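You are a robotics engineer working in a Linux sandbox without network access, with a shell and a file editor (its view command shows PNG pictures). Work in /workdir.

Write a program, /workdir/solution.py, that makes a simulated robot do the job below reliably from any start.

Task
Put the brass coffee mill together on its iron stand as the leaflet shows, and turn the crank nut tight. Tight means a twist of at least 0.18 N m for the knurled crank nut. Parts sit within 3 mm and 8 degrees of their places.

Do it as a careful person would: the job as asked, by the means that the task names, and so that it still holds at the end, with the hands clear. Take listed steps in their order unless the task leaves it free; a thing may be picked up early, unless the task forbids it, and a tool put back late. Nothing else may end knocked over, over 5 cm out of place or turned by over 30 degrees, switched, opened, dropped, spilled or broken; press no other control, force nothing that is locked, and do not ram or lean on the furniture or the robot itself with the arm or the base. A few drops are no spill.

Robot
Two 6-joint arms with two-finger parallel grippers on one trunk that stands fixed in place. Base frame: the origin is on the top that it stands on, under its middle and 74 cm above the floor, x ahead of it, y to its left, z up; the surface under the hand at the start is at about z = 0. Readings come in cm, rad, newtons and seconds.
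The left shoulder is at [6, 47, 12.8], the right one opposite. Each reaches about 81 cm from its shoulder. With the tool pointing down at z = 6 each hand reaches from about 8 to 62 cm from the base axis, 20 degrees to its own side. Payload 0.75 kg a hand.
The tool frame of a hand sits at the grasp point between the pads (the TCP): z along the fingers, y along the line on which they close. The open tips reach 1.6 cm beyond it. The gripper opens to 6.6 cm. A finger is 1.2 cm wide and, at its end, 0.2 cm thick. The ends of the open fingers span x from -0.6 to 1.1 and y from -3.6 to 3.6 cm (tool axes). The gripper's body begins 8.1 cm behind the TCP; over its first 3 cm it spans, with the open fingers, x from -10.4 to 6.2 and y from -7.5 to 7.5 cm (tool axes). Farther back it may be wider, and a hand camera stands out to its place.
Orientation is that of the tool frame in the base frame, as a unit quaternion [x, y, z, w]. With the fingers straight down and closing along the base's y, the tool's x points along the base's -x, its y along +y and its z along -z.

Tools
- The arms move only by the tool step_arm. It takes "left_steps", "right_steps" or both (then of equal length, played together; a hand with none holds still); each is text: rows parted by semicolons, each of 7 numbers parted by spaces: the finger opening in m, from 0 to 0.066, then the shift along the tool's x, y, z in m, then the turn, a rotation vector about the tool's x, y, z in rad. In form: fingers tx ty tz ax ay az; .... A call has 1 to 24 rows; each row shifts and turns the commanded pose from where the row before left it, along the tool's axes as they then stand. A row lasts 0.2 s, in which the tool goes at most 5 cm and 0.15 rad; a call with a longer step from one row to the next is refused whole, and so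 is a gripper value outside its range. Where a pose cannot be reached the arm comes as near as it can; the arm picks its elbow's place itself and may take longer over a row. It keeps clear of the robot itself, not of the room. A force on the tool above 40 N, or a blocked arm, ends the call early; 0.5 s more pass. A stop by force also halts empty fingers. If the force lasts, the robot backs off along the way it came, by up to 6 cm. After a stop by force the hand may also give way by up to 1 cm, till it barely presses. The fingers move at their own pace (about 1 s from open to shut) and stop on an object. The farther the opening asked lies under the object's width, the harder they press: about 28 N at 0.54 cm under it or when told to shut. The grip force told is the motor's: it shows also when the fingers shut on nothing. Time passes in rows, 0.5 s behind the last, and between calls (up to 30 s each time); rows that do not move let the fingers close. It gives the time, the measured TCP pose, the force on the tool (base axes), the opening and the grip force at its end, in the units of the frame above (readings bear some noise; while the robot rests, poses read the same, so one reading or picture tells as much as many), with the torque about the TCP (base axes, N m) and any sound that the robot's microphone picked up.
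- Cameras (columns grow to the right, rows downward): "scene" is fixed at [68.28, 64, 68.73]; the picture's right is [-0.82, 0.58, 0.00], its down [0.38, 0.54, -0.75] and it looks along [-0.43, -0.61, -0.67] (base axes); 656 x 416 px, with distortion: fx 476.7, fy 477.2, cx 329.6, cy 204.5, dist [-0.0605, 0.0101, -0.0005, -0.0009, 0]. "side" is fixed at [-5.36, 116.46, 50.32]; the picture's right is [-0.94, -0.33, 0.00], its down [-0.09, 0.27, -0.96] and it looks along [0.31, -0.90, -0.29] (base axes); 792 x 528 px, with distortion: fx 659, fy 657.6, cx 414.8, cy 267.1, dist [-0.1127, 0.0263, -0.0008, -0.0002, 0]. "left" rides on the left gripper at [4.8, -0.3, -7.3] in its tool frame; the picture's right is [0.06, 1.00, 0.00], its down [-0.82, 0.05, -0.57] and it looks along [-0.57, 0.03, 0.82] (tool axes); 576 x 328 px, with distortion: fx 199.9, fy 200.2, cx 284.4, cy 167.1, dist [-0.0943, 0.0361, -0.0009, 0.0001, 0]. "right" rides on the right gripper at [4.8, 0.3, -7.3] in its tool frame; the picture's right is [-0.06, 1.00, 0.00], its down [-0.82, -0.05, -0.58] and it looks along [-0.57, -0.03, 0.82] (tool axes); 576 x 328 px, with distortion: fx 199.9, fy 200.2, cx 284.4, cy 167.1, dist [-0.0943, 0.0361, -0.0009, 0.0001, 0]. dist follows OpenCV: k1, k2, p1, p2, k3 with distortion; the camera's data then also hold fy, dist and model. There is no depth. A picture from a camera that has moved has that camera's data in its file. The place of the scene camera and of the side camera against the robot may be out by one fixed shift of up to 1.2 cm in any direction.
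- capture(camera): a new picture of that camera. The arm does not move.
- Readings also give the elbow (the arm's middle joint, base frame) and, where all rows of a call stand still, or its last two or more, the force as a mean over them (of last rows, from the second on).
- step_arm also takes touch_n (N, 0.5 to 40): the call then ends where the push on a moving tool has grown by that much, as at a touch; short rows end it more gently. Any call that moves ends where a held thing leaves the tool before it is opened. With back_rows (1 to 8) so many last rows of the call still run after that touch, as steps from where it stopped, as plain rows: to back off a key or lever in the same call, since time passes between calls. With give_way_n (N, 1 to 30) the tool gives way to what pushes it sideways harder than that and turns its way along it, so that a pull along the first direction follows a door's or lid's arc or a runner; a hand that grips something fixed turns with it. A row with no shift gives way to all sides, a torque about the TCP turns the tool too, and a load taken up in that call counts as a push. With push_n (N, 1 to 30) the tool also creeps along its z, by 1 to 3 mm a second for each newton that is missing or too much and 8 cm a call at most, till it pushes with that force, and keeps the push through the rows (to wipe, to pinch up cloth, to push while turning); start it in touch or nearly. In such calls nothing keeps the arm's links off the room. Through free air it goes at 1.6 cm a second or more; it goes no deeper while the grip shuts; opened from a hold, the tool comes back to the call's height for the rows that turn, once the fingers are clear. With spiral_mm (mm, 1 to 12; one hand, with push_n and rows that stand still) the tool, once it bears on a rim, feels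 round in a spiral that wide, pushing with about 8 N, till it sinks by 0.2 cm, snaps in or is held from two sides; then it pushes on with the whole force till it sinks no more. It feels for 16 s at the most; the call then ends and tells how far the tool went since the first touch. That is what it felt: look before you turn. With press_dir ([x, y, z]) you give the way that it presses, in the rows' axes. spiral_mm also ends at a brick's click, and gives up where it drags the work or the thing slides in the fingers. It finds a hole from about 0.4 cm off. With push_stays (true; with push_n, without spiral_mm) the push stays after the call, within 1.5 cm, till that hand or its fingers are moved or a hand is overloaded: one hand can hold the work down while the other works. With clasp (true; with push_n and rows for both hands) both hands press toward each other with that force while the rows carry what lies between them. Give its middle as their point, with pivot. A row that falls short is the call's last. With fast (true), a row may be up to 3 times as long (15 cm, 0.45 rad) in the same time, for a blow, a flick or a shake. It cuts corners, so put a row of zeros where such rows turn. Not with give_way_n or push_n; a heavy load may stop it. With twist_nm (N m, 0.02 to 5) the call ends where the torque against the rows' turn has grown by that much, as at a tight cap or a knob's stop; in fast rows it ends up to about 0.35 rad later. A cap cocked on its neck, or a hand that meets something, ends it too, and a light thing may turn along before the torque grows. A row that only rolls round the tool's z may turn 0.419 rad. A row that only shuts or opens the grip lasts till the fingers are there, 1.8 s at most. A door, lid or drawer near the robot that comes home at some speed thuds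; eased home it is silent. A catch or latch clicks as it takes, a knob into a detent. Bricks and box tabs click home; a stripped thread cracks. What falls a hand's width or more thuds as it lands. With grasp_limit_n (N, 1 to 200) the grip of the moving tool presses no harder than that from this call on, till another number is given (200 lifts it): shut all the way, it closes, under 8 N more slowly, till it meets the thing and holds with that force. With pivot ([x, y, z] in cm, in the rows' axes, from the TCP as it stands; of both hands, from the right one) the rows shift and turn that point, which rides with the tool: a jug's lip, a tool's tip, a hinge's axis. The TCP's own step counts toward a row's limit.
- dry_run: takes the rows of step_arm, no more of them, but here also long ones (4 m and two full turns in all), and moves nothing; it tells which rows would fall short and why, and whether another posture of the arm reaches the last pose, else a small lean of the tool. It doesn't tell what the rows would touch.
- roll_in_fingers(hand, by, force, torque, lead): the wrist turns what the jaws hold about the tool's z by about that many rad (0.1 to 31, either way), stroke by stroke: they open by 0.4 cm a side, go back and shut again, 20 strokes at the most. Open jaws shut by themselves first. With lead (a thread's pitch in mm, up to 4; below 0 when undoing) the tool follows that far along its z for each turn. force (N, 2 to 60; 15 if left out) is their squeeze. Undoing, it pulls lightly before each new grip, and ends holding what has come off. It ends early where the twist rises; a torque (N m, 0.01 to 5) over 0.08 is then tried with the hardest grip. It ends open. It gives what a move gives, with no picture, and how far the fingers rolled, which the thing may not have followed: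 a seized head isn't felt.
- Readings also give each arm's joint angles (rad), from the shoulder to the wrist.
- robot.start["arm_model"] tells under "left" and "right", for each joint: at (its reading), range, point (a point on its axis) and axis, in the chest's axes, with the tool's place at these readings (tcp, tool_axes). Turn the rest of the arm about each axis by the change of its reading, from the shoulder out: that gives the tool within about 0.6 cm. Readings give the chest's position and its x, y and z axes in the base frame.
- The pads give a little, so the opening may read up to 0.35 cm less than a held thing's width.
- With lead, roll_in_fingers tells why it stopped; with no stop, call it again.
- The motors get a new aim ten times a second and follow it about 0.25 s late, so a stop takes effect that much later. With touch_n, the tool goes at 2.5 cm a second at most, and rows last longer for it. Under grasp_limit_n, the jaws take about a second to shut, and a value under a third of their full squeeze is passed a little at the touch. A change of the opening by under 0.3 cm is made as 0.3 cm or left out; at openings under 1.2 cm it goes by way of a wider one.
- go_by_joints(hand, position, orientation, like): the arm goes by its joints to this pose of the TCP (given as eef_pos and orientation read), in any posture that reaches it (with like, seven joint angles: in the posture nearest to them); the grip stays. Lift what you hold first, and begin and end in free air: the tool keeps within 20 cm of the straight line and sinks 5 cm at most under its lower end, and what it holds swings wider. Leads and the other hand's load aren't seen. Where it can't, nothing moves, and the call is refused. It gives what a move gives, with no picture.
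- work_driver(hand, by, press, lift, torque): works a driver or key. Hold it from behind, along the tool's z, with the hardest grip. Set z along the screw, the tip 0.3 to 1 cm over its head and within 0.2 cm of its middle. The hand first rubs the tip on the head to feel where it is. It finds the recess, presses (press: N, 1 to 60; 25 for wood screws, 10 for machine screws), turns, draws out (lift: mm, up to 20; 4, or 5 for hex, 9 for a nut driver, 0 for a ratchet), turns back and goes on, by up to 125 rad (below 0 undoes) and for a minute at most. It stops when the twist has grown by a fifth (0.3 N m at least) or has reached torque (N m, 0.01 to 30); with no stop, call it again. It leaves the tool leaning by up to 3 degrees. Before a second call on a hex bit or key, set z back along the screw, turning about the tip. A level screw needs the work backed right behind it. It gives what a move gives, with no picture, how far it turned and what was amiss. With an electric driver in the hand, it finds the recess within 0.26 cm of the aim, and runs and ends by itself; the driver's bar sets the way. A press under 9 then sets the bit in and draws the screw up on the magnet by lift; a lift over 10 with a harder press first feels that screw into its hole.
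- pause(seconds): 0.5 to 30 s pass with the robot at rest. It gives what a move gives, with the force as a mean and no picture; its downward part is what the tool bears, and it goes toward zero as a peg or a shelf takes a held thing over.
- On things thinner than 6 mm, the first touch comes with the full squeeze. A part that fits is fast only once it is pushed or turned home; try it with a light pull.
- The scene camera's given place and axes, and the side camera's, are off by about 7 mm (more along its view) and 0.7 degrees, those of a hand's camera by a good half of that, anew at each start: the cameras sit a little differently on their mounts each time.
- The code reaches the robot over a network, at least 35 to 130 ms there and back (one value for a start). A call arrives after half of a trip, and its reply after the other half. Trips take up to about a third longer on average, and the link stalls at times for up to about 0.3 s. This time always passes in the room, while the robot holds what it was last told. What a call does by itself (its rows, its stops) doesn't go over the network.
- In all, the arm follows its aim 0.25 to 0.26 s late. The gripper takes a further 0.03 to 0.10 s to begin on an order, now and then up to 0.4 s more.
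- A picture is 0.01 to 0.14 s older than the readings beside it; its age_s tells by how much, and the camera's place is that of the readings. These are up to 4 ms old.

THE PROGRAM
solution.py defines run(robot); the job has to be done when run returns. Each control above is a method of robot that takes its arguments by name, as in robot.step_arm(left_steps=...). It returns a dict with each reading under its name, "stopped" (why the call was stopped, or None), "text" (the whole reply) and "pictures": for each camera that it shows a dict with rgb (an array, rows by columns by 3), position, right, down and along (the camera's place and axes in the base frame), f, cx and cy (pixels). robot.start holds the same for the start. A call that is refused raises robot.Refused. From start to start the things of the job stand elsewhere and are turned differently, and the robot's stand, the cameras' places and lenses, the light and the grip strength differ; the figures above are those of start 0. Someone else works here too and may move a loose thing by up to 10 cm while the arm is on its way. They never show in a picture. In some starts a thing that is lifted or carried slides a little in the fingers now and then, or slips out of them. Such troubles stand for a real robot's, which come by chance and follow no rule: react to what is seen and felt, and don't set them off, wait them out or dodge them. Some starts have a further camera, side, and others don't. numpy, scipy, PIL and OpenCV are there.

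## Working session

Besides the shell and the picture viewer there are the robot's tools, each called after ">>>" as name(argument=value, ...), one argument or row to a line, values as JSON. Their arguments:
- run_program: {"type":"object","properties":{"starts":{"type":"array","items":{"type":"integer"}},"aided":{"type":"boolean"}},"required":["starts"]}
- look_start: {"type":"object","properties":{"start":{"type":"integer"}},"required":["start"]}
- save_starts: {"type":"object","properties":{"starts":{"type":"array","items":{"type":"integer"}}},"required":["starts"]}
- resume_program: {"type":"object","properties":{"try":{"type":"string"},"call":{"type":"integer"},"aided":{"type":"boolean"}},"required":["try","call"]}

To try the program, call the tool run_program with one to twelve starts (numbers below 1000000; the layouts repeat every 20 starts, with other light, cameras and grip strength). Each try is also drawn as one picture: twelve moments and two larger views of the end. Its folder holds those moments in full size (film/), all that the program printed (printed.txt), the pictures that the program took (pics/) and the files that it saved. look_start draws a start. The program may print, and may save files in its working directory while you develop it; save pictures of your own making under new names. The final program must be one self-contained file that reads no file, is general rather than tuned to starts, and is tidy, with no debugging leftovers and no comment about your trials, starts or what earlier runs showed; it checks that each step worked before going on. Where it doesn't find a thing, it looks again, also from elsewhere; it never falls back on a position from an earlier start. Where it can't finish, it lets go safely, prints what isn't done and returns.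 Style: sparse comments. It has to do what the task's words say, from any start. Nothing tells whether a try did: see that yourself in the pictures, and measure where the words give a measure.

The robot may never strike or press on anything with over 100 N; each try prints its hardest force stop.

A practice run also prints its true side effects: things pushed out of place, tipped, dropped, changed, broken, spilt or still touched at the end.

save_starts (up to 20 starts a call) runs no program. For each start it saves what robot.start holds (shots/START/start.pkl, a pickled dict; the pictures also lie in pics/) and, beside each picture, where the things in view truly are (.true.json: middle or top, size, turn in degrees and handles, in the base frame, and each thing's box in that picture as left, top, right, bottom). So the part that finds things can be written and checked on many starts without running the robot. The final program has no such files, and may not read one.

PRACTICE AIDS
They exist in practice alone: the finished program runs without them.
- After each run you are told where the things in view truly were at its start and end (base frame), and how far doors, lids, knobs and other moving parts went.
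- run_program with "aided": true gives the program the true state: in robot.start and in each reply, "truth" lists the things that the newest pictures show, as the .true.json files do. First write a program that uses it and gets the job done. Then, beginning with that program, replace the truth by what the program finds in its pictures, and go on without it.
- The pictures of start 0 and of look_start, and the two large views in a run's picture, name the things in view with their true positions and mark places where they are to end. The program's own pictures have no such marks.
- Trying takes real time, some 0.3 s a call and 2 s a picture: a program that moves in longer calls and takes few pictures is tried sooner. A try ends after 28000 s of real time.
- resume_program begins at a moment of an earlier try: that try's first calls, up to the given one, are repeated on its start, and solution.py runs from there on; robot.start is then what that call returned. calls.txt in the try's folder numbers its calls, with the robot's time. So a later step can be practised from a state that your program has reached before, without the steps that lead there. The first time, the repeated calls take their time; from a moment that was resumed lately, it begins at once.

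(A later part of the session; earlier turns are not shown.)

```bash
cd /workdir && cat src/e_map.py src/f_room.py src/g_gauge.py src/h_job.py
```

```text
# ---------------------------------------------------------------- map

def footprint(name, T):
    """Discs (x, y, radius) that cover a part as seen from above."""
    if name == 'crank':
        return np.c_[apply(T, np.outer(np.linspace(0, 7.27, 6), (1, 0, 0)))[:, :2], np.full(6, 1.0)]
    radius, height = SIZE[name]
    return np.array([[*apply(T, (0, 0, min(height, 5) / 2))[:2], radius]])


def gap(a, b):
    return float((np.linalg.norm(a[:, None, :2] - b[:, :2], axis=2) - a[:, 2:] - b[:, 2]).min())


class Spot:
    """Where a part rests, with the sightings that say so."""

    def __init__(self, name, T, sightings=(), support=1.0):
        self.name, self.T, self.sightings, self.support = name, T, sightings, support

    @property
    def floor(self):
        known = [s.floors[0] for s in self.sightings if s.floors[0] == s.floors[1]]
        return known[0] if known and np.ptp(known) == 0 and 3 * len(known) >= len(self.sightings) else None


class Map:
    """Tells which part lies where, and learns the flaws of both arms from the same sightings."""

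    def __init__(self, arms):
        self.arms, self.sightings, self.spots, self.past = arms, [], {}, []

    def candidates(self, name, doubt):
        """The likeliest spots of a part: where sightings at a possible height agree between pictures."""
        sightings = [s for s in self.sightings if s.name == name]
        if not sightings:
            return []
        T = np.array([s.T for s in sightings])
        z, (low, high) = T[:, 2, 3], np.array([s.floors for s in sightings]).T
        worth = np.array([s.likeness for s in sightings]) / FULL_LIKENESS[name]
        worth *= np.exp(-0.5 * ((z - np.clip(z, low, high)) / doubt) ** 2)
        ends = np.hstack([T[:, :3, 3], 3 * T[:, :3, 0] * (name == 'crank')])
        near = np.linalg.norm(ends[:, None] - ends, axis=2) < 1 + 2 * doubt
        spots = []
        for i in np.flatnonzero(worth > 0.4):
            best = {sightings[j].picture: j for j in np.argsort(worth) if near[i, j] and worth[j] > 0.3}
            chosen = sorted(best.values(), key=lambda j: -worth[j])
            support = worth[chosen] @ (0.5 ** np.arange(1, len(chosen) + 1))
            good = [sightings[j] for j in chosen if worth[j] > 0.6 * worth[chosen[0]]]
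            spots.append(Spot(name, good[0].T, good, support))
        spots.sort(key=lambda spot: -spot.support)
        kept = []
        for spot in spots:
            if all(norm(spot.T[:3, 3] - other.T[:3, 3]) > 2.5 for other in kept):
                kept.append(spot)
        return kept[:4]

    def identify(self, names, doubt=0.4):
        """Chooses a spot for as many of these parts as it can, no two in one place."""
        choices = [[]]
        for name in names:
            options = [(spot, footprint(name, spot.T)) for spot in self.candidates(name, doubt)]
            choices += [chosen + [option] for chosen in choices for option in options
                        if all(gap(option[1], taken) > -1 for _, taken in chosen)]
            choices = sorted(choices, key=lambda chosen: -sum(spot.support for spot, _ in chosen))[:60]
        self.spots = {name: spot for name, spot in self.spots.items() if name not in names}
        self.spots.update({spot.name: spot for spot, _ in choices[0]})
        self.adjust()

    def support(self, name):
        return self.spots[name].support if name in self.spots else 0.0

    def vacate(self, name):
        """Forgets that anything lies at a part's spot, keeping what it taught about the arms."""
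        if name in self.spots:
            spot = self.spots.pop(name)
            self.past.append(spot)
            area = footprint(name, spot.T)
            self.sightings = [s for s in self.sightings if gap(footprint(s.name, s.T), area) > -1]

    def adjust(self):
        spots = [spot for spot in [*self.spots.values(), *self.past] if spot.support > 0.5 and spot.sightings]
        size = 24 + 6 * len(spots)
        for _ in range(3):
            H, g = np.eye(size) * 1e-3, np.zeros(size)
            H[:24, :24] += np.diag(np.tile(FLAW_SD, 2) ** -2)
            g[:24] -= np.concatenate([arm.flaws / FLAW_SD ** 2 for arm in self.arms])
            for k, spot in enumerate(spots):
                own = 24 + 6 * k + np.arange(6)
                H[own[3:], own[3:]] += 10
                for s in spot.sightings:
                    T, tool = s.T, s.arm.true_chain(s.q)[0]
                    miss = np.r_[spot.T[:3, 3] - T[:3, 3], np.cross(T[:3, 2], spot.T[:3, 2])]
                    unturned = np.eye(6)
                    unturned[3:, 3:] -= np.outer(T[:3, 2], T[:3, 2])
                    mount = np.vstack([np.cross(tool[:3, :3].T, T[:3, 3] - tool[:3, 3]).T, tool[:3, :3]])
                    J = unturned @ np.hstack([s.arm.jacobian(s.q, T[:3, 3]) @ flaw_basis(s.q), mount, -np.eye(6)])
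                    index = np.r_[12 * self.arms.index(s.arm) + np.arange(12), own]
                    W = s.info / (1 + miss @ s.info @ miss / 12)
                    H[np.ix_(index, index)] += J.T @ W @ J
                    g[index] += J.T @ W @ miss
                if spot.floor is not None:
                    weight = np.array([0.03, 0.002, 0.002]) ** -2
                    H[own[2:5], own[2:5]] += weight
                    g[own[2:5]] += weight * np.r_[spot.floor - spot.T[2, 3], np.cross(spot.T[:3, 2], UP)[:2]]
            d = np.linalg.solve(H, g)
            for i, arm in enumerate(self.arms):
                arm.flaws = arm.flaws + d[12 * i:12 * i + 12]
            for k, spot in enumerate(spots):
                spot.T = nudged(spot.T, d[24 + 6 * k:][:6])


# ---------------------------------------------------------------- room

MARGIN = 2.5
POLE = Shape(Drum(5, 6), Drum(2.5, 80))
HOLDER = Shape(Drum(1.9, 1.0))


def find_board(views):
    """The board's pose, from its near edge and its ends; behind it stands the leaflet, which is white too."""
    P = table_grid(0.5, BOARD_TOP)
    seen = [steeply_seen(view, P) for view in views]
    white = (sum(whiteness(view, P) * s for view, s in zip(views, seen)) / (sum(seen) + 0.3)).astype(np.float32)
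    X, Y = np.meshgrid(np.arange(-22, 22.1, 0.5), np.arange(-38, 38.1, 0.5))
    best = (-np.inf, None)
    for yaw in np.arange(-12, 13) * DEG:
        x, y = X * np.cos(yaw) + Y * np.sin(yaw), Y * np.cos(yaw) - X * np.sin(yaw)
        beyond = outside(-15 - x, np.abs(y) - 30)
        pattern = -beyond * np.exp(-beyond ** 2 / 5) * np.clip(14 - x, 0, 1)
        match = cv2.filter2D(white, -1, pattern.astype(np.float32), borderType=cv2.BORDER_CONSTANT)
        if match.max() > best[0]:
            best = (match.max(), pose(P.reshape(-1, 3)[match.argmax()] * [1, 1, 0], rot_z(yaw)))
    return best[1]


class Room:
    """What the hands have to keep clear of, and ways around it."""

    def __init__(self, arms):
        self.arms, self.map, self.board, self.holder = arms, Map(arms), None, None
        self.stack = {'stand': np.eye(4)}

    def other(self, arm):
        return self.arms[1 - self.arms.index(arm)]

    @property
    def stand(self):
        return pose(self.map.spots['stand'].T[:3, 3])

    @property
    def loose(self):
        """The stand, and the parts that are neither on it nor in a hand."""
        return ['stand'] + [name for name in SHAPES if name not in [*self.stack, *(arm.part for arm in self.arms)]]

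    def things(self):
        things = {name: spot.T for name, spot in self.map.spots.items()}
        if 'stand' in things:
            things.update({name: self.stand @ T for name, T in self.stack.items()})
        return things

    def above_floor(self, P):
        x, y, z = apply(inv(self.board), P).T
        return np.minimum(z, outside(np.abs(x) - 15, np.abs(y) - 30, z - BOARD_TOP))

    def distance(self, P, without=()):
        """How far points are from the leaflet, the camera pole, the spindle's holder and the parts."""
        x, y, z = apply(inv(self.board), P).T
        d = np.minimum(outside(0.891 * (16 - x) + 0.454 * z, np.abs(y) - 25, z - 26.5), POLE.distance(np.eye(4), P))
        if self.holder is not None and 'spindle' not in without:
            d = np.minimum(d, HOLDER.distance(self.holder, P))
        for name, T in self.things().items():
            low = P[:, 2] < T[2, 3] + SIZE[name][1] + 6
            if name not in without and low.any():
                d[low] = np.minimum(d[low], BULK[name].distance(T, P[low]))
        return d

    def from_arm(self, arm, q, P):
        T, joints, _ = arm.true_chain(q)
        d = np.min([np.linalg.norm(P - c, axis=1) for c in np.linspace(joints[2], joints[3], 7)], 0) - 4.5
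        near = np.linalg.norm(P - apply(T, (0, 0, -10)), axis=1) < 21
        if near.any():
            d[near] = np.minimum(d[near], arm.shape.distance(T, P[near]))
            if arm.part:
                d[near] = np.minimum(d[near], BULK[arm.part].distance(T @ arm.hold, P[near]))
        return d

    def clearance(self, arm, path):
        """The room that an arm has at each posture of a path."""
        P, other = np.vstack([arm.skin(q) for q in path]), self.other(arm)
        d = np.min([self.distance(P), self.above_floor(P), self.from_arm(other, other.q, P) - 1], 0)
        return d.reshape(len(path), -1).min(1)

    def route(self, arm, goal):
        """The shortest of a number of ways to a posture, each by two points in the air, that keeps clear."""
        def travel(a, b):
            return np.linalg.norm(arm.skin(a)[::20] - arm.skin(b)[::20], axis=1).max()

        def between(a, b):
            return list(np.linspace(a, b, int(travel(a, b) / 2.4) + 2)[1:])

        def crowding(path):
            return 6 * (np.maximum(MARGIN - self.clearance(arm, path), 0) ** 2).sum()

        def ways_out(q):
            T, inward = arm.true_chain(q)[0], -level(q[0])
            yield 0.0, [q]
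            for lift, pull in itertools.product((4, 9, 15, 22), (0, 12)):
                shares = np.linspace(0, 1, int(np.hypot(lift, pull) / 2.2) + 2)[1:]
                path = [q] + [arm.nearest(pose(s * lift * UP + s * s * pull * inward) @ T) for s in shares]
                yield np.hypot(lift, pull) + crowding(path[1:]), path

        ways = [(a + b + travel(out[-1], back[-1]), out, back)
                for (a, out), (b, back) in itertools.product(ways_out(arm.q), ways_out(goal))]
        best = (np.inf, None)
        for cost, out, back in sorted(ways, key=lambda way: way[0]):
            if cost < best[0]:
                middle = between(out[-1], back[-1])
                best = min(best, (cost + crowding(middle), out[1:] + middle + back[-2::-1]), key=lambda way: way[0])
        room = self.clearance(arm, [arm.q] + best[1])
        if room.min() < min(room[0], room[-1], 0.8) - 0.4:
            return None
        return best[1]

    def go(self, arm, T, make_way=True):
        """Takes a hand to a pose, or as near as it reaches; the other hand makes way if it has to."""
        goal = arm.nearest(T) if strain(arm.joints(T)) == np.inf else arm.joints(T)
        path = self.route(arm, goal)
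        if path is None and make_way:
            self.park(self.other(arm), False)
            path = self.route(arm, goal)
        if path is None:
            raise Trouble('there is no free way for the %s hand' % arm.side)
        if not arm.follow(path):
            raise Trouble('the %s hand was stopped on its way' % arm.side)

    def park(self, arm, make_way=True):
        self.go(arm, arm.at_side(20, 36, 26, 0), make_way)


# ---------------------------------------------------------------- gauging a fit

def best_fit(view, shape, T, spread, good=0.5, **options):
    """Fits a shape, and tries again more widely while the fit is poor."""
    found = fit(view, shape, T, np.array(spread), **options)
    for wider in (1.0, 2.0, 3.0):
        if found.score < good:
            again = fit(view, shape, T, np.array(spread) * wider, **options)
            found = again if again.score > found.score + 0.02 * wider else found
    return found


def spread_of(name, shift, lean, rise=None):
    return [shift, shift, shift if rise is None else rise, lean, lean, turn_spread(name, max(lean, shift / 5))]


def about(T, point):
    """Takes a small motion about a point to the same motion about the origin of T."""
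    A = np.eye(6)
    A[:3, 3:] = np.cross(np.eye(3), point - T[:3, 3])
    return A


def motion(A, B, point):
    """The small motion about a point that takes pose A to pose B."""
    w = rotvec(B[:3, :3] @ A[:3, :3].T)
    return np.r_[B[:3, 3] - A[:3, 3] + np.cross(w, point - A[:3, 3]), w]


def tower_shape(stack):
    return Shape(*[solid.moved(T[2, 3]) for name, T in stack.items() if name != 'crank'
                   for solid in SHAPES[name].solids])


class Gauge:
    """Measures a part against the one it goes onto, with the cameras of both hands.

    One camera is sure across its view and unsure along it, so the two make up for each other."""

    def __init__(self, room, arm, name):
        self.room, self.arm, self.name = room, arm, name
        self.towers = {eye: room.stand for eye in room.arms}
        self.doubt, self.score = 0.5, 0.0

    def fits(self, eye, part, mate):
        """The tower, the mate and the part in one camera's picture."""
        view, stack, arm = eye.look(), self.room.stack, self.arm
        shift = pose(self.towers[eye][:3, 3] - self.towers[arm][:3, 3])
        hand = [] if eye is arm else [(arm.shape, shift @ arm.tool)]
        tower = best_fit(view, tower_shape(stack), self.towers[eye], spread_of('stand', self.doubt, 0.01, 0.25), 0.42,
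                         others=hand + [(SHAPES[self.name], shift @ part)])
        if tower.score > 0.36:
            self.towers[eye] = tower.T
        high = (0, 0, part[2, 3] - self.towers[arm][2, 3])
        part = pose(apply(self.towers[eye], high) - apply(self.towers[arm], high)) @ part if hand else part
        places = {name: self.towers[eye] @ T for name, T in stack.items()}
        around = [(SHAPES[name], T) for name, T in places.items() if name != mate and abs(T[2, 3] - part[2, 3]) < 9]
        own = best_fit(view, SHAPES[self.name], part, spread_of(self.name, 0.2 if hand else 0.12, 0.04), 0.42,
                       others=hand + around + [(SHAPES[mate], places[mate])], held=bool(eye.part))
        under = fit(view, SHAPES[mate], places[mate], np.array(spread_of(mate, 0.07, 0.02)),
                    others=hand + around + [(SHAPES[self.name], own.T)])
        overlay(view, [tower, under, own])  # DEV
        return view, (tower, under, own)

    def __call__(self, part, mate, height):
        """The part's pose, and the point on the mate's axis at this height over the stand's foot."""
        stack, pictures = self.room.stack, []
        for eye in (self.arm, self.room.other(self.arm)):
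            pictures.append(self.fits(eye, part, mate))
            if eye is self.arm and pictures[0][1][2].score > 0.4:
                part = pictures[0][1][2].T
        scores = np.array([[found.score for found in fits] for _, fits in pictures])
        if scores[:, 0].max() < 0.36:
            raise Lost('stand', self.room.stand[:3, 3])
        self.doubt, self.score = 0.25, scores[:, 2].max()
        tower = self.towers[self.arm]
        poses, point = [tower, tower @ stack[mate], part], apply(tower, (0, 0, height))
        select = np.eye(24).reshape(4, 6, 24)
        play = (0.25, 0.03) if mate == 'spindle' and 'bearing' not in stack else (0.12, 0.015)
        priors = [(select[0], np.r_[0, 0, 0, np.cross(tower[:3, 2], UP)], [0.6] * 3 + [0.012] * 3),
                  (select[1] - select[0], np.zeros(6), spread_of(mate, play[0], play[1] * (1 + 3 * (mate == 'crank')), 0.1)),
                  (select[2], np.zeros(6), spread_of(self.name, 0.4, 0.1)),
                  (select[3], np.zeros(6), [1.0] * 3 + [0.012] * 3)]
        seen = []
        for second, (view, fits) in enumerate(pictures):
            ray = point - view.T[:3, 3]
            noise = np.diag([0.025] * 3 + [0.006] * 3) ** 2
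            noise[:3, :3] += 0.012 ** 2 * np.outer(ray, ray)
            for k, found in enumerate(fits):
                if found.score > 0.33:
                    A = about(found.T, point)
                    W = np.linalg.inv(np.linalg.inv(A.T @ found.info @ A / 3 + 1e-4 * np.eye(6)) + noise)
                    seen.append((select[k] + second * select[3], motion(poses[k], found.T, point), W))
        x, trust = np.zeros(24), np.ones(len(seen))
        for _ in range(4):
            terms = [(J, z, np.diag(np.array(sd) ** -2.0)) for J, z, sd in priors]
            terms += [(J, z, W * t) for (J, z, W), t in zip(seen, trust)]
            x = np.linalg.solve(sum(J.T @ W @ J for J, _, W in terms), sum(J.T @ W @ z for J, z, W in terms))
            trust = [1 / (1 + (z - J @ x) @ W @ (z - J @ x) / 12) for J, z, W in seen]
        self.tower, under, part = (nudged(T, about(T, point) @ d) for T, d in zip(poses, x.reshape(4, 6)))
        target = apply(under, (0, 0, height - stack[mate][2, 3]))
        if mate != 'stand':
            now = inv(self.tower) @ under
            stack[mate] = pose([*now[:2, 3], stack[mate][2, 3]], now[:3, :3])
        if self.arm.part:
            self.arm.hold = inv(self.arm.tool) @ part
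        note_gauge(self, part, mate, target, height, scores, trust)  # DEV
        return part, target


# ---------------------------------------------------------------- finding things

SURE = 0.6


class Scout:
    """Looks over the table with the hands' cameras and keeps the map."""

    def __init__(self, room):
        self.room, self.map = room, room.map

    def survey(self):
        arms, views = self.room.arms, []
        for arm in arms:
            arm.opening = 6.6
            arm.follow(arm.line(arm.at_side(20, 36, 24, -10), 3))
        for arm in arms:
            for place in ((20, 36, 22, -10), (34, 28, 22, -10), (28, 12, 22, 0), (14, 20, 22, -5), (24, 22, 21, 22)):
                arm.follow(arm.line(arm.at_side(*place), 3))
                views.append(arm.look())
            arm.find_mount(views[-5:])
            arm.follow(arm.line(arm.at_side(20, 38, 26, 0), 3))
        for view in views:
            self.map.sightings += detect(view, list(SHAPES))
        for doubt in (2.5, 1.0):
            self.map.identify(['stand'], doubt)
        for doubt in (1.0, 0.6, 0.4, 0.4):
            self.map.identify(list(SHAPES), doubt)
        for view in views:
            view.T = view.arm.camera(view.q)
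        self.room.board = find_board(views)
        note_map(self)  # DEV
        self.search(list(SHAPES), views)

    def worth(self, view, P):
        """How well a picture shows each of these points: near, aslant, and not behind a tall part."""
        eye = view.T[:3, 3]
        far = np.linalg.norm(P - eye, axis=1)
        slant = np.arccos((eye[2] - P[:, 2]) / far) / DEG
        worth = view.shows(view.project(P)) * np.minimum(1, (24 / far) ** 2)
        for name, T in self.room.things().items():
            if name in self.room.stack or name == 'barrel':
                radius, height = SIZE[name]
                block = Box(T[:3, 3] - (radius, radius, 0), T[:3, 3] + (radius, radius, height))
                worth *= (block.hits(eye, P - eye)[:, 0] > 1) | (block.distance(P) < 0)
        return worth * np.interp(slant, (5, 25, 52, 62), (0.2, 1, 1, 0))

    def search(self, names, views=(), near=None):
        """Looks from further places until these parts are found for sure."""
        views, grid = list(views), table_grid(3, 2.5).reshape(-1, 3)
        x, y, _ = apply(inv(self.room.board), grid).T
        likely = np.exp(-np.maximum(outside(np.abs(x) - 15, np.abs(y) - 30), 0) / 6) * (x < 17)
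        if near is not None:
            likely = likely * 0.1 + np.exp(-(np.linalg.norm((grid - near)[:, :2], axis=1) / 13) ** 2) * (x < 17)
        for looks in range(14):
            doubtful = [name for name in names if self.map.support(name) < SURE - 0.02 * looks]
            if not doubtful:
                return
            weak = [self.map.spots[name] for name in doubtful if name in self.map.spots]
            belief = np.clip([(spot.support - 0.15) / 0.35 for spot in weak], 0.1, 0.9)
            P = np.vstack([grid, *[apply(spot.T, UP) for spot in weak]])
            seen = sum((self.worth(view, P) for view in views), np.zeros(len(P)))
            unseen = likely * np.exp(-1.5 * seen[:len(grid)])
            interest = np.r_[unseen / unseen.sum() * (len(doubtful) - belief.sum()), belief * 0.6 ** seen[len(grid):]]
            views.append(self.go_and_see(P, interest, views).look())
            self.map.sightings += detect(views[-1], self.room.loose)
            self.map.identify(self.room.loose)
            note_map(self, doubtful)  # DEV

    def go_and_see(self, P, interest, views):
        """Sends a free hand to where it sees most of what is of interest."""
        room, options = self.room, []
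        for arm in [arm for arm in room.arms if not arm.part]:
            view = copy.copy(arm.view)
            for x, y, z, turn in itertools.product(range(4, 45, 8), range(-36, 37, 8), (15, 22), (-50, 0, 50)):
                q = arm.joints(arm.over(np.array([x, y, z]), 5, turn))
                if strain(q) < 2:
                    view.T = arm.camera(q)
                    fresh = min([1] + [norm(view.T[:3, 3] - old.T[:3, 3]) / 12 for old in views])
                    options.append((self.worth(view, P) @ interest * fresh, arm, q))
        for _, arm, q in sorted(options, key=lambda option: -option[0]):
            arm.opening = 6.6
            skin, other = arm.skin(q), room.other(arm)
            if room.distance(skin).min() > 4:
                if room.from_arm(other, other.q, skin).min() < 12:
                    room.park(other)
                room.go(arm, arm.true_chain(q)[0])
                return arm
        raise Trouble('there is no place to look from')

    def sight(self, arm, name, T, shift, lean):
        """A part's pose from close by."""
        view = arm.look()
        around = [(SHAPES[other], U) for other, U in self.room.things().items()
                  if other != name and norm(U[:3, 3] - T[:3, 3]) < 14]
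        found = best_fit(view, SHAPES[name], T, spread_of(name, shift, lean, 0.6 * shift), 0.58, others=around)
        overlay(view, [found])  # DEV
        note('sight', name, found.T[:3, 3] - T[:3, 3], 'tilt %.0f score %.2f like %.2f' % (tilt(found.T) / DEG, found.score, likeness(view, name, found)))  # DEV
        if found.score < 0.45:
            raise Lost(name, T[:3, 3])
        return found.T

    def watch(self, eye, height, busy):
        """Sends the free hand to look at the tower, clear of these postures of the other; says whether it could."""
        room, options = self.room, []
        arm, point = room.other(eye), apply(room.stand, height * UP)
        across = facing(arm.true_chain(busy[-1])[0])
        for far, lean, turn, above in itertools.product((11.5, 14.5, 18), (35, 45, 55), range(-30, 31, 15), (3, 7)):
            yaw = eye.azimuth(point) + turn * DEG
            q = eye.joints(pose(point - far * level(yaw) + above * UP, attitude(yaw, lean * DEG)))
            cost = strain(q) + 0.15 * far + 1.5 * abs(np.cos(yaw - across)) + 0.1 * above + 0.02 * abs(lean - 45)
            options.append((cost + min(1, 10 * norm(q - eye.q)), q))
        eye.opening = 6.6
        for cost, q in sorted(options, key=lambda option: option[0]):
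            P = eye.skin(q)
            if (cost < np.inf and min(room.distance(P).min(), room.above_floor(P).min()) > MARGIN
                    and all(room.from_arm(arm, posture, P).min() > 4 for posture in [arm.q, *busy])):
                if norm(q - eye.q) > 0.06 or eye.width < 6:
                    room.go(eye, eye.true_chain(q)[0], False)
                return True
        room.park(eye, False)
        return False

    def find_square(self, arm):
        """The turn of the spindle's square, from close pictures that one hand takes from three sides."""
        top, yaws = apply(self.room.stand, 17.6 * UP), np.arange(0, 90, 5) * DEG
        square = Shape(Box((-0.34, -0.34, 0), (0.34, 0.34, 0.85), brass=False))
        thread = Lathe([(0, 0.85), (0.29, 0.85), (0.29, 1.55), (0.2, 1.7), (0, 1.7)], brass=False)
        crown = Shape(thread, SHAPES['bearing'].solids[1].moved(-3.2), SHAPES['cover'].solids[0].moved(-2.2))
        scores = np.zeros(len(yaws))
        for turn in (0, -28, 28):
            self.room.go(arm, arm.over(top + 2.5 * UP - level(arm.azimuth(top) + turn * DEG), 20, turn))
            view = arm.look()
            found = best_fit(view, crown, pose(top), spread_of('cover', 0.3, 0.01), others=[(square, pose(top))])
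            overlay(view, [found])  # DEV
            top = found.T[:3, 3] if found.score > 0.45 else top
            scores += [fit(view, square, pose(top, rot_z(yaw)), np.array([0.03, 0.03, 0.05, 0.003, 0.003, 0.02]),
                           others=[(Shape(thread), pose(top))], tries=300).score for yaw in yaws]
        scores = sum(weight * np.roll(scores, k) for k, weight in zip(range(-2, 3), (1, 2, 3, 2, 1)))
        note('square %.0f' % (yaws[scores.argmax()] / DEG), (scores * 100 / 27).astype(int), tstr('spindle'))  # DEV
        return yaws[scores.argmax()]
```

```bash
cd /workdir && cat src/c_vision.py src/c_wdetect.py dev/devlib.py dev/x4.py
```

```text
# ---------------------------------------------------------------- vision

class View:
    """A picture with its lens data; T is the camera's pose."""

    def __init__(self, pic):
        self.img = pic['rgb'].astype(np.float32)
        u, _, vt = np.linalg.svd(np.column_stack([pic['right'], pic['down'], pic['along']]))
        self.T = pose(pic['position'], u @ vt)
        self.f = np.array([pic['f'], pic.get('fy', pic['f'])], float)
        self.c = np.array([pic['cx'], pic['cy']], float)
        self.dist = np.array(pic.get('dist', np.zeros(5)), float)
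        self.size = np.array(self.img.shape[1::-1])
        self.hidden = np.zeros(self.img.shape[:2], np.float32)

    def project(self, P):
        q = (P - self.T[:3, 3]) @ self.T[:3, :3]
        z = np.maximum(q[..., 2], 1e-2)
        x, y = q[..., 0] / z, q[..., 1] / z
        r2 = np.minimum(x * x + y * y, 5.0)
        k1, k2, p1, p2, k3 = self.dist
        g = 1 + r2 * (k1 + r2 * (k2 + r2 * k3))
        return np.stack([x * g + 2 * p1 * x * y + p2 * (r2 + 2 * x * x),
                         y * g + p1 * (r2 + 2 * y * y) + 2 * p2 * x * y], -1) * self.f + self.c

    def rays(self, uv):
        K = np.array([[self.f[0], 0, self.c[0]], [0, self.f[1], self.c[1]], [0, 0, 1]])
        n = cv2.undistortPointsIter(np.array(uv, float).reshape(-1, 1, 2), K, self.dist, None, None, (3, 20, 1e-6))
        return unit(np.c_[n.reshape(-1, 2), np.ones(len(n))]) @ self.T[:3, :3].T

    def at(self, img, uv):
        uv = np.asarray(uv, np.float32)
        grid = uv.reshape(-1, uv.shape[-2], 2)
        out = cv2.remap(img, grid, None, cv2.INTER_LINEAR, borderMode=cv2.BORDER_REPLICATE)
        return out.reshape(uv.shape[:-1] + img.shape[2:])

    def shows(self, uv, behind_fingers=True):
        inside = ((uv > 2) & (uv < self.size - 3)).all(-1)
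        return inside & (self.at(self.hidden, uv) < 0.5) if behind_fingers else inside

    def mask_fingers(self, tool, width):
        for side in (-1, 1):
            outline = np.vstack([FINGER_SHADE[0], FINGER, FINGER_SHADE[1:]]) * [1, side, 1] + [0, side * width / 2, 0]
            fine = np.vstack([np.linspace(a, b, 8) for a, b in zip(outline, np.roll(outline, -1, 0))])
            cv2.fillPoly(self.hidden, [np.rint(self.project(apply(tool, fine))).astype(np.int32)], 1.0)
        self.hidden = cv2.dilate(self.hidden, np.ones((5, 5), np.uint8))


class Fit:
    """A shape's pose in one picture, with its information matrix and the share of its edges found."""

    def __init__(self, T, info, score, seen):
        self.T, self.info, self.score, self.seen = T, info, score, seen


def tint(rgb):
    return (rgb[..., 0] - rgb[..., 2]) / (rgb[..., 0] + rgb[..., 2] + 20)


def edge_strength(view, uv, normal, brass, reach):
    """Strength and likelihood of an edge along each normal, every half pixel from -reach to reach."""
    s = np.arange(-reach - 1, reach + 1.01, 0.5)
    line = uv[:, None] + normal[:, None] * s[:, None]
    along = (normal[:, ::-1] * [1, -1])[:, None]
    before, on, after = (view.at(view.img, line + k * along) for k in (-1.2, 0, 1.2))
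    I = (before + on + after) / 3
    across = np.linalg.norm(I[:, 3:-1] - I[:, 1:-3], axis=2)
    sideways = np.linalg.norm((after - before)[:, 2:-2], axis=2)
    gain = 10 / np.sqrt(I[:, 2:-2].mean(2) + 10)
    clean, light, colour = np.maximum(across - 0.5 * sideways, 0) * gain, I ** np.float32(1.3), tint(I)
    shadow = brass[:, None] * np.maximum(1 - np.abs(colour[:, 4:] - colour[:, :-4]) / 0.16, 0)
    return np.linalg.norm(light[:, 3:-1] - light[:, 1:-3], axis=2), clean / (clean + 15) * (1 - 0.65 * shadow)


def fit(view, shape, T, spread, others=(), held=False, tries=1500):
    """Fits a shape's edges to a picture. spread is a root of the covariance of the guess T."""
    spread = np.diag(spread) if np.ndim(spread) == 1 else spread
    prior = np.linalg.inv(spread @ spread.T)
    moved = np.zeros(6)
    reach = None
    for last in (0, 0, 0, 0, 1):
        eye = view.T[:3, 3]
        P, tangent, weight, brass = shape.edges(apply(inv(T), eye), view.f[0] / (3.0 if reach is None else 2.0))
        P, tangent = apply(T, P), tangent @ T[:3, :3].T
        uv = view.project(P)
        ok = view.shows(uv, not held) if len(P) else np.zeros(0, bool)
        for other, where in others:
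            ok[ok] = other.first_hit(apply(inv(where), eye), apply(inv(where), P[ok])) > 0.98
        if ok.sum() < 12:
            return Fit(T, np.zeros((6, 6)), 0.0, 0)
        P, tangent, weight, uv = P[ok], tangent[ok], weight[ok], uv[ok]
        normal = unit(view.project(P + 0.01 * tangent) - uv)[:, ::-1] * [1, -1]
        J = np.stack([((view.project(P + 0.01 * e) - uv) * normal).sum(1) * 100 for e in np.eye(3)], 1)
        J = np.c_[J, np.cross(P - T[:3, 3], J)]
        sway = np.sqrt(((J @ spread) ** 2).sum(1).mean())
        reach = int(np.clip(2.5 * sway + 2, 3, 30)) if reach is None else max(2, reach // 3)
        strength, likely = edge_strength(view, uv, normal, brass[ok], reach)
        d = np.zeros(6)
        if reach > 2:
            offsets = np.arange(len(P)) * likely.shape[1]
            scale = min(1.0, reach / (2.5 * sway))
            for level in range(4):
                guesses = d + rng.normal(size=(tries, 6)) @ spread.T * scale * 0.55 ** level
                guesses[0] = d
                table = cv2.GaussianBlur(likely, (0, 1), max(0.5, reach / 4 * 0.55 ** level)) * weight[:, None]
                index = np.clip(2 * (guesses @ J.T + reach) + 0.5, 0, likely.shape[1] - 1).astype(np.int32)
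                cost = (((guesses + moved) @ prior) * (guesses + moved)).sum(1)
                d = guesses[(table.take(index + offsets).sum(1) / weight.sum() - 0.003 * cost).argmax()]
        a, b, c = strength[:, :-2], strength[:, 1:-1], strength[:, 2:]
        peak = (b > a) & (b >= c)
        place = (np.arange(1, b.shape[1] + 1) + peak * 0.5 * (a - c) / np.minimum(a - 2 * b + c, -1e-6)) / 2 - reach
        for width in (1.5, 1.0, 0.7, 0.7, 0.55, 0.55):
            p = peak * likely[:, 1:-1] ** 2 * np.exp(-0.5 * ((place - (J @ d)[:, None]) / width) ** 2)
            total = p.sum(1) + 1e-9
            w = weight * total / (total + 0.08)
            info = (J * w[:, None]).T @ J
            d = np.linalg.solve(info + prior, J.T @ (w * (p * place).sum(1) / total) - prior @ moved)
        moved += d
        T = nudged(T, d)
        if reach == 2 and np.abs(J @ d).max() < 0.7:
            break
    result = Fit(T, info, w.sum() / weight.sum(), weight.sum())
    result.uv, result.w = uv + normal * (J @ d)[:, None], w / weight  # DEV
    return result


def find_fingers(views, width):
    """Shift of the fingers from where the camera's given mount puts them; views are in the tool frame."""
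    P, tangent = [], []
    for side in (-1, 1):
        corners = FINGER * [1, side, 1] + [0, side * width / 2, 0]
        for a, b, n in zip(corners, corners[1:], (24, 6, 24)):
            P.append(np.linspace(a, b, n + 2)[1:-1])
            tangent.append(np.tile(unit(a - b) * side, (n, 1)))
    P, tangent = np.vstack(P), np.vstack(tangent)
    view, light = views[0], np.mean([np.sqrt(v.img.max(2)) for v in views], 0)
    normal = unit(view.project(P + 0.01 * tangent) - view.project(P))[:, ::-1] * [1, -1]
    shift = np.zeros(3)
    for spread, gap in ((0.5, 4), (0.2, 2.5), (0.08, 1.5), (0.03, 0.8), (0.012, 0.6)):
        guesses = shift + rng.normal(size=(2000, 3)) * spread
        uv = view.project(P + guesses[:, None])
        contrast = np.clip(view.at(light, uv + normal * gap) - view.at(light, uv - normal * gap), -3, 6).mean(1)
        shift = guesses[contrast.argmax()]
    return shift


BOARD_TOP = 1.2
IRON = ('stand', 'spindle', 'ring')
# The radius of the dark blob that a part makes on the table, and the heights at which its middle may appear.
BLOBS = {'stand': (5.5, [1.5]), 'cup': (2.5, [2.4, 3.8]), 'housing': (2.5, [1.4, 2.2]), 'spindle': (1.3, [1.5]),
         'ring': (2.5, [1.2]), 'barrel': (2.5, [1.5, 2.8, 4.1, 5.4, 6.7]), 'bearing': (2.5, [1.1]),
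         'cover': (2.5, [0.7]), 'crank': (1.3, [1.7]), 'nut': (1.3, [0.9])}
# What likeness a clear view of each part gives: some have edges that seldom show.
FULL_LIKENESS = {'stand': 0.4, 'cup': 0.38, 'housing': 0.33, 'spindle': 0.3, 'ring': 0.38, 'barrel': 0.38,
                 'bearing': 0.28, 'cover': 0.41, 'crank': 0.38, 'nut': 0.43}


def table_grid(step, z):
    X, Y = np.meshgrid(np.arange(-2, 60, step), np.arange(-48, 48, step))
    return np.dstack([X, Y, np.full(X.shape, z)])


def on_plane(view, uv, z):
    eye, ray = view.T[:3, 3], view.rays(uv)[0]
    return eye + ray * (z - eye[2]) / ray[2]


def steeply_seen(view, P, limit=2.1):
    eye = view.T[:3, 3]
    return view.shows(view.project(P)) & (np.linalg.norm(P - eye, axis=-1) < limit * (eye[2] - P[..., 2]))


def whiteness(view, P):
    """1 where these points show the board, -1 on the wooden table, 0 on anything dark or unseen."""
    uv = view.project(P)
    rgb = view.at(view.img, uv)
    return np.clip((0.19 - tint(rgb)) / 0.05, -1, 1) * (rgb[..., 2] > 55) * view.shows(uv)


def dark_blobs(view, radius):
    """Pixels where something of about this radius lies on the table. Brass and iron are dark in blue."""
    P = table_grid(radius / 4, 2.2)
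    uv, valid = view.project(P), steeply_seen(view, P).astype(np.float32)
    dark = -np.log(view.at(view.img, uv)[..., 2] + 25) * valid
    inner, outer = (cv2.GaussianBlur(dark, (0, 0), s) / (cv2.GaussianBlur(valid, (0, 0), s) + 1e-6) for s in (2.4, 5))
    contrast = (inner - outer) * valid
    return uv[(contrast > 0.13) & (contrast >= cv2.dilate(contrast, np.ones((7, 7))))]


def likeness(view, name, found):
    """How well a fit's edges and colours agree with the named part, and how much of it is in view."""
    if found.score < 0.4:
        return 0.0
    eye, shape, back = view.T[:3, 3], SHAPES[name], inv(found.T)
    uv = view.project(apply(found.T, shape.edges(apply(back, eye), 60)[0]))
    grid = np.dstack(np.meshgrid(*np.linspace(uv.min(0), uv.max(0), 20).T)).reshape(-1, 2)
    inside = grid[np.isfinite(shape.first_hit(apply(back, eye), apply(back, eye + view.rays(grid))))]
    shown = view.shows(inside) if len(inside) else np.zeros(1, bool)
    if shown.mean() < 0.4:
        return 0.0
    rgb = view.at(view.img, inside[shown])
    colour, dark = np.median(tint(rgb)), np.clip((105 - rgb[:, 2]) / 40, 0, 1).mean()
    factors = [shown.mean() / 0.4 - 1, (0.4 - colour if name in IRON else colour - 0.2) / 0.1,
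               dark / (0.25 if name == 'spindle' else 0.85 if name == 'stand' else 0.5) * 2 - 1]
    return (found.score - 0.4) * np.prod(np.clip(factors, 0, 1))


def guesses(view, name, uv):
    """Poses in which the named part could lie at this pixel: level, or slanting off the board's edge."""
    radius, heights = BLOBS[name]
    ways = circle(24)
    for height in heights:
        foot = on_plane(view, uv, BOARD_TOP + height) - height * UP
        if name == 'crank':
            bars = view.project(foot + 0.2 * UP - ways[:, None] * np.linspace(2.5, 7.5, 8)[:, None])
            for i in np.argsort(view.at(view.img, bars)[..., 2].mean(1))[:2]:
                yield pose(foot - 7.27 * ways[i], rot_z(np.arctan2(ways[i, 1], ways[i, 0])))
            continue
        white = whiteness(view, foot + ways * (radius + 2))
        yield pose(on_plane(view, uv, height + BOARD_TOP * (white.mean() > -0.2)) - height * UP)
        if name != 'spindle' and (white > 0.5).sum() > 2 and (white < -0.5).sum() > 4:
            R = rot(np.cross(unit((white - white.mean()) @ ways), UP) * min(0.42, 1.2 / radius))
            yield pose(on_plane(view, uv, height + 0.8) - height * R[:, 2], R)


def floors(view, name, T):
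    """The lowest and highest that a part's foot can be here, going by what it is seen to lie on."""
    if name == 'spindle':
        return BOARD_TOP + 0.4, BOARD_TOP + 0.4
    white = whiteness(view, T[:3, 3] + circle(24) * (8.5 if name == 'crank' else BLOBS[name][0] + 1.2))
    board, table = (white > 0.5).sum(), (white < -0.5).sum()
    if board > 11 and table < 3:
        return BOARD_TOP, BOARD_TOP
    return (0.0, 0.0) if table > 15 and board == 0 else (0.0, BOARD_TOP + 0.4)


class Sighting:
    """A part's pose relative to the camera of one picture."""

    def __init__(self, view, name, found):
        self.arm, self.q, self.name, self.seen = view.arm, view.q, name, inv(view.T) @ found.T
        self.picture = id(view.q)
        self.likeness, self.floors = likeness(view, name, found), floors(view, name, found.T)
        noise = np.diag([0.12, 0.12, 0.12, 0.009, 0.009, 0.009]) ** 2
        self.info = np.linalg.inv(np.linalg.inv(found.info / 4 + 1e-3 * np.eye(6)) + noise)

    @property
    def T(self):
        return self.arm.camera(self.q) @ self.seen


def detect(view, names):
    """Sightings of the named parts at the dark blobs of a picture."""
    found, view.T = [], view.arm.camera(view.q)
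    for radius in {BLOBS[name][0] for name in names}:
        for uv in dark_blobs(view, radius):
            inside = on_plane(view, uv, 2.2) + radius * np.vstack([0.25 * circle(6), 0.6 * circle(10)])
            greyest, yellowest = np.percentile(tint(view.at(view.img, view.project(inside))), (25, 75))
            for name in names:
                if BLOBS[name][0] != radius or (greyest > 0.45 if name in IRON else yellowest < 0.2 and name != 'crank'):
                    continue
                for T in guesses(view, name, uv):
                    ray = unit(T[:3, 3] - view.T[:3, 3])
                    spread = np.diag([0.18 * radius] * 3 + [0.05 + 0.15 * tilt(T)] * 2 + [turn_spread(name, 0.1)])
                    spread[:3, :3] += np.outer(ray, ray)
                    match = fit(view, SHAPES[name], T, spread, tries=600)
                    if match.score > 0.45:
                        found.append(Sighting(view, name, match))
    return [sighting for sighting in found if sighting.likeness > 0.03]


def turn_spread(name, angle):
    return angle if name == 'crank' else 1e-3



# ---- DEV helpers
import pickle, time, traceback
np.set_printoptions(suppress=True, linewidth=220, precision=2)
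NAMES = dict(stand='iron mill stand', cup='brass grounds cup', housing='brass burr housing', spindle='steel burr spindle', ring='steel ring burr', barrel='engraved hopper barrel', bearing='spoked spindle bearing', cover='domed mill cover', crank='brass mill crank', nut='knurled crank nut')
SHORT = {v: k for k, v in NAMES.items()}
LOG, TRUTH, SPY = [], {}, []
class Spy:
    def __init__(s, robot):
        s.robot, s.start, s.Refused, s.n, s.pics, s.t = robot, robot.start, robot.Refused, 0, 0, 0
        s.note(robot.start); SPY[:] = [s]
    def note(s, r):
        for t in r.get('truth') or []:
            if t['name'] in SHORT: TRUTH[SHORT[t['name']]] = t
    def __getattr__(s, name):
        def call(**kw):
            r = getattr(s.robot, name)(**kw); s.n += 1; s.note(r); s.t = r.get('t', s.t)
            if r.get('stopped'): note('  STOPPED', r['stopped'].replace('; the commanded pose is now the measured one', ''))
            snd = [l for l in r.get('text', '').split('\n') if not l.startswith(('left', 'right', 'chest', 't:', 'taken', 'stops so far')) and l != r.get('stopped')]
            if snd: note('  TEXT', snd)
            if s.n > MAX_CALLS + 100: raise Enough()
            if name == 'capture':
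                s.pics += 1; LOG.append(dict(call=s.n, cam=kw['camera'], truth={k: dict(v) for k, v in TRUTH.items()}, fits=[]))
            return r
        return call
def note(*a): print('[%d]' % SPY[0].n if SPY else '', *a)
def tstr(n):
    t = TRUTH.get(n); return '| true %s t%s y%.0f' % (t['centre'], t['tilt'], t['yaw']) if t else ''
def tpose(n, truth=None, axis=UP):
    t = (truth or TRUTH)[n]; c = np.array(t['centre'], float) - axis * SIZE[n][1] / 2
    R = swing(UP, axis) @ rot_z(t['yaw'] * DEG)
    if n == 'crank': c -= R[:, 0] * 3.6
    return pose(c, R)
def overlay(view, fits):
    if LOG: LOG[-1].update(T=view.T.copy(), hidden=np.packbits(view.hidden > 0.5), fits=[dict(T=f.T, score=f.score, uv=getattr(f, 'uv', np.zeros((0, 2))).astype(np.float32), w=getattr(f, 'w', np.zeros(0)).astype(np.float16)) for f in fits])
def note_map(job, names=None):
    out = []
    for n in names or SHAPES:
        sp = job.map.spots.get(n)
        out.append('%s %s' % (n, 'MISSING' if sp is None else '%.2f%s%s' % (sp.support, ' t%.0f' % (tilt(sp.T) / DEG) if tilt(sp.T) > 0.1 else '', ' e%.1f' % norm(sp.T[:3, 3] - tpose(n, axis=sp.T[:3, 2])[:3, 3]) if n in TRUTH else ' %s' % sp.T[:3, 3].round(0))))
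    note('map', ', '.join(out))
def note_grasp(arm, name, G):
    note('grasp miss', inv(arm.tool)[:3, :3] @ (apply(G, PAD) - apply(arm.tool, PAD)))
def note_gauge(g, part, mate, target, height, scores, trust):
    true = ''
    if g.name in TRUTH and mate in TRUTH:
        U = g.room.stack[mate]; m = tpose(mate, axis=U[:3, 2]); t = tpose(g.name, axis=part[:3, 2])[:3, 3] - apply(m, (0, 0, height - U[2, 3]))
        true = 'true %s t%s/%s' % (t, TRUTH[g.name]['tilt'], TRUTH[mate]['tilt'])
    note('gauge', g.name, mate, part[:3, 3] - target, 't%.1f' % (tilt(part) / DEG), true, (100 * scores).astype(int).tolist(), '' if min(trust) > 0.4 else 'trust %s' % np.array(trust).round(1))
class Pick(pickle.Pickler):
    def persistent_id(s, o):
        if isinstance(o, Spy): return 'robot'
        if isinstance(o, type) and globals().get(o.__name__) is o and o.__module__ == Job.__module__: return o.__name__
class Unpick(pickle.Unpickler):
    def persistent_load(s, n): return (SPY[0] if SPY else None) if n == 'robot' else globals()[n]
def checkpoint(job, name):
    arms = job.room.arms; keep = [(a.view.img, a.reply) for a in arms]
    for a in arms: a.view.img, a.reply = None, {k: v for k, v in a.reply.items() if k != 'pictures'}
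    with open('state_%s_%d.pkl' % (name, SPY[0].n), 'wb') as f: Pick(f).dump((job, TRUTH, SPY[0].n))
    for a, (i, r) in zip(arms, keep): a.view.img, a.reply = i, r
    note('CHECKPOINT', name, 't %.0f cpu %.0f' % (SPY[0].t, time.process_time()))
MOVES = []
_play = Arm.play
def play(s, aims, **o):
    rec = dict(n=SPY[0].n if SPY else 0, side=s.side, part=s.part, aim0=s.aim.copy(), q0=s.q.copy(), aims=np.array(aims), way=s.way.copy(), opts=o, opening=s.opening)
    try: return _play(s, aims, **o)
    finally: MOVES.append(dict(rec, q=s.q.copy(), stopped=s.reply.get('stopped'), force=s.reply[s.side + '_contact_force'], torque=s.reply[s.side + '_wrist_torque'], width=s.width, tool=s.tool))
Arm.play = play
RESUME, STOP_AT, MAX_CALLS = None, None, 1300
class Enough(BaseException): pass
_checkpoint = checkpoint
def checkpoint(job, name):
    _checkpoint(job, name)
    if name == STOP_AT or SPY[0].n > MAX_CALLS: raise Enough()
_run, _Job = run, Job
def run(robot):
    global Job
    spy = Spy(robot)
    try:
        if RESUME:
            job, truth, spy.n = Unpick(open(RESUME, 'rb')).load(); TRUTH.update(truth)
            Scout.survey = lambda s: None
            _Job.__init__ = lambda s, robot: s.__dict__.update(job.__dict__)
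        _run(spy)
    except Enough: pass
    except Exception: print(traceback.format_exc()[-900:])
    finally:
        pickle.dump(LOG, open('log.pkl', 'wb')); pickle.dump(MOVES, open('moves.pkl', 'wb'))
        print('END calls %d pics %d cpu %.0f' % (spy.n, spy.pics, time.process_time()), ' '.join('%s%s' % (n[:3], TRUTH[n]['centre']) for n in TRUTH if n in ('stand', 'cover', 'nut')))
def resume_job(spy, path):
    job, truth, _ = Unpick(open(path, 'rb')).load()
    for arm in job.room.arms:
        arm.robot = spy; arm.read(spy.start); arm.resync(); arm.opening = 0.0
    return job
def nut_truth():
    return 'nut-spi %d cra-spi %d crank %d t%d nut %s' % (wrap(TRUTH['nut']['yaw'] - TRUTH['spindle']['yaw'], 360), wrap(TRUTH['crank']['yaw'] - TRUTH['spindle']['yaw'], 90), TRUTH['crank']['yaw'], TRUTH['crank']['tilt'], TRUTH['nut']['centre'])
def firm(t, start, steps, top, rise=0.0, step=0.06):
    arm = t.arm; t.nut[2] += rise; view = arm.look(); note(nut_truth())
    found = best_fit(view, SHAPES['nut'], pose(t.nut - rise * UP), spread_of('nut', 0.2, 0.02, 0.15), held=True)
    t.nut[:2] = apply(found.T, 0.7 * UP)[:2]
    arm.settle(t.on_nut(start), PAD, 0.07, 0.12, 3 * DEG); arm.jaws(0)
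    yaw, log, high = start, [], 0
    note('grip', apply(arm.tool, PAD) - t.nut, arm.width, arm.reply[arm.side + '_grip_force'], 'raw %.2f' % arm.twist)
    while high < steps and yaw > t.yaws[-1] + 0.03 and arm.width > 1.5:
        yaw = min(t.roll([yaw, yaw - step]), yaw - 0.2 * step); tw = arm.twist - t.friction; high += tw > 0.15
        log.append('%.0f:%.2f' % (yaw / DEG, tw))
        if tw > top: break
    note('press', ' '.join(log), arm.width, apply(arm.tool, PAD) - t.nut)
    yaw = t.roll([yaw, yaw + 0.01 + 0.45 * max(tw, 0)]); note('unwound %.0f raw %.2f' % (yaw / DEG, arm.twist)); arm.jaws(NUT_OPENING); t.nut[2] -= rise
    t.roll(np.linspace(yaw, start, 3), fast=True)
def run(robot):
    spy = Spy(robot); T = robot.start['t']
    try:
        if T < 520:
            job = resume_job(spy, '/workdir/runs/022_start14/state_cover_425.pkl'); arm = job.room.arms[1]
            for force in (8, 15, 25):
                down = arm.tool[:3, :3].T @ -UP; a = arm.tool
                arm.read(spy.step_arm(right_steps='; '.join(['0 0 0 0 0 0 0'] * 10), push_n=force, press_dir=[float(v) for v in down]))
                note(force, (arm.tool - a)[:3, 3], arm.reply['right_contact_force'], arm.width, arm.reply['t']); arm.look(); note(TRUTH['cover'], TRUTH['bearing']['centre'], TRUTH['bearing']['yaw'])
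        elif T < 850:
            job = resume_job(spy, '/workdir/runs/022_start3/state_tighten_630.pkl'); t = Tightener(job.scout); t.nut = np.array([29.47, -3.28, 19.72]); t.idle = [0.08]
            start = -65 * DEG; t.arm.jaws(NUT_OPENING); t.roll(np.linspace(t.yaws[-1], start, 4), fast=True)
            for rise in (0, 0.3, 0, 0.3, 0, 0, 0): firm(t, start, 8, 0.4, rise)
            t.arm.look(); note(nut_truth())
        else:
            job = resume_job(spy, '/workdir/runs/022_start0/state_tighten_753.pkl'); t = Tightener(job.scout); t.nut = np.array([33.2, -0.43, 19.7]); t.idle = [0.12]
            start = -25 * DEG; t.arm.jaws(NUT_OPENING); t.roll(np.linspace(t.yaws[-1], start, 4), fast=True)
            for rise in (0, 0, 0, 0, 0, 0): firm(t, start, 6, 0.36, rise)
            t.arm.look(); note(nut_truth())
    except Exception: print(traceback.format_exc()[-900:])
```

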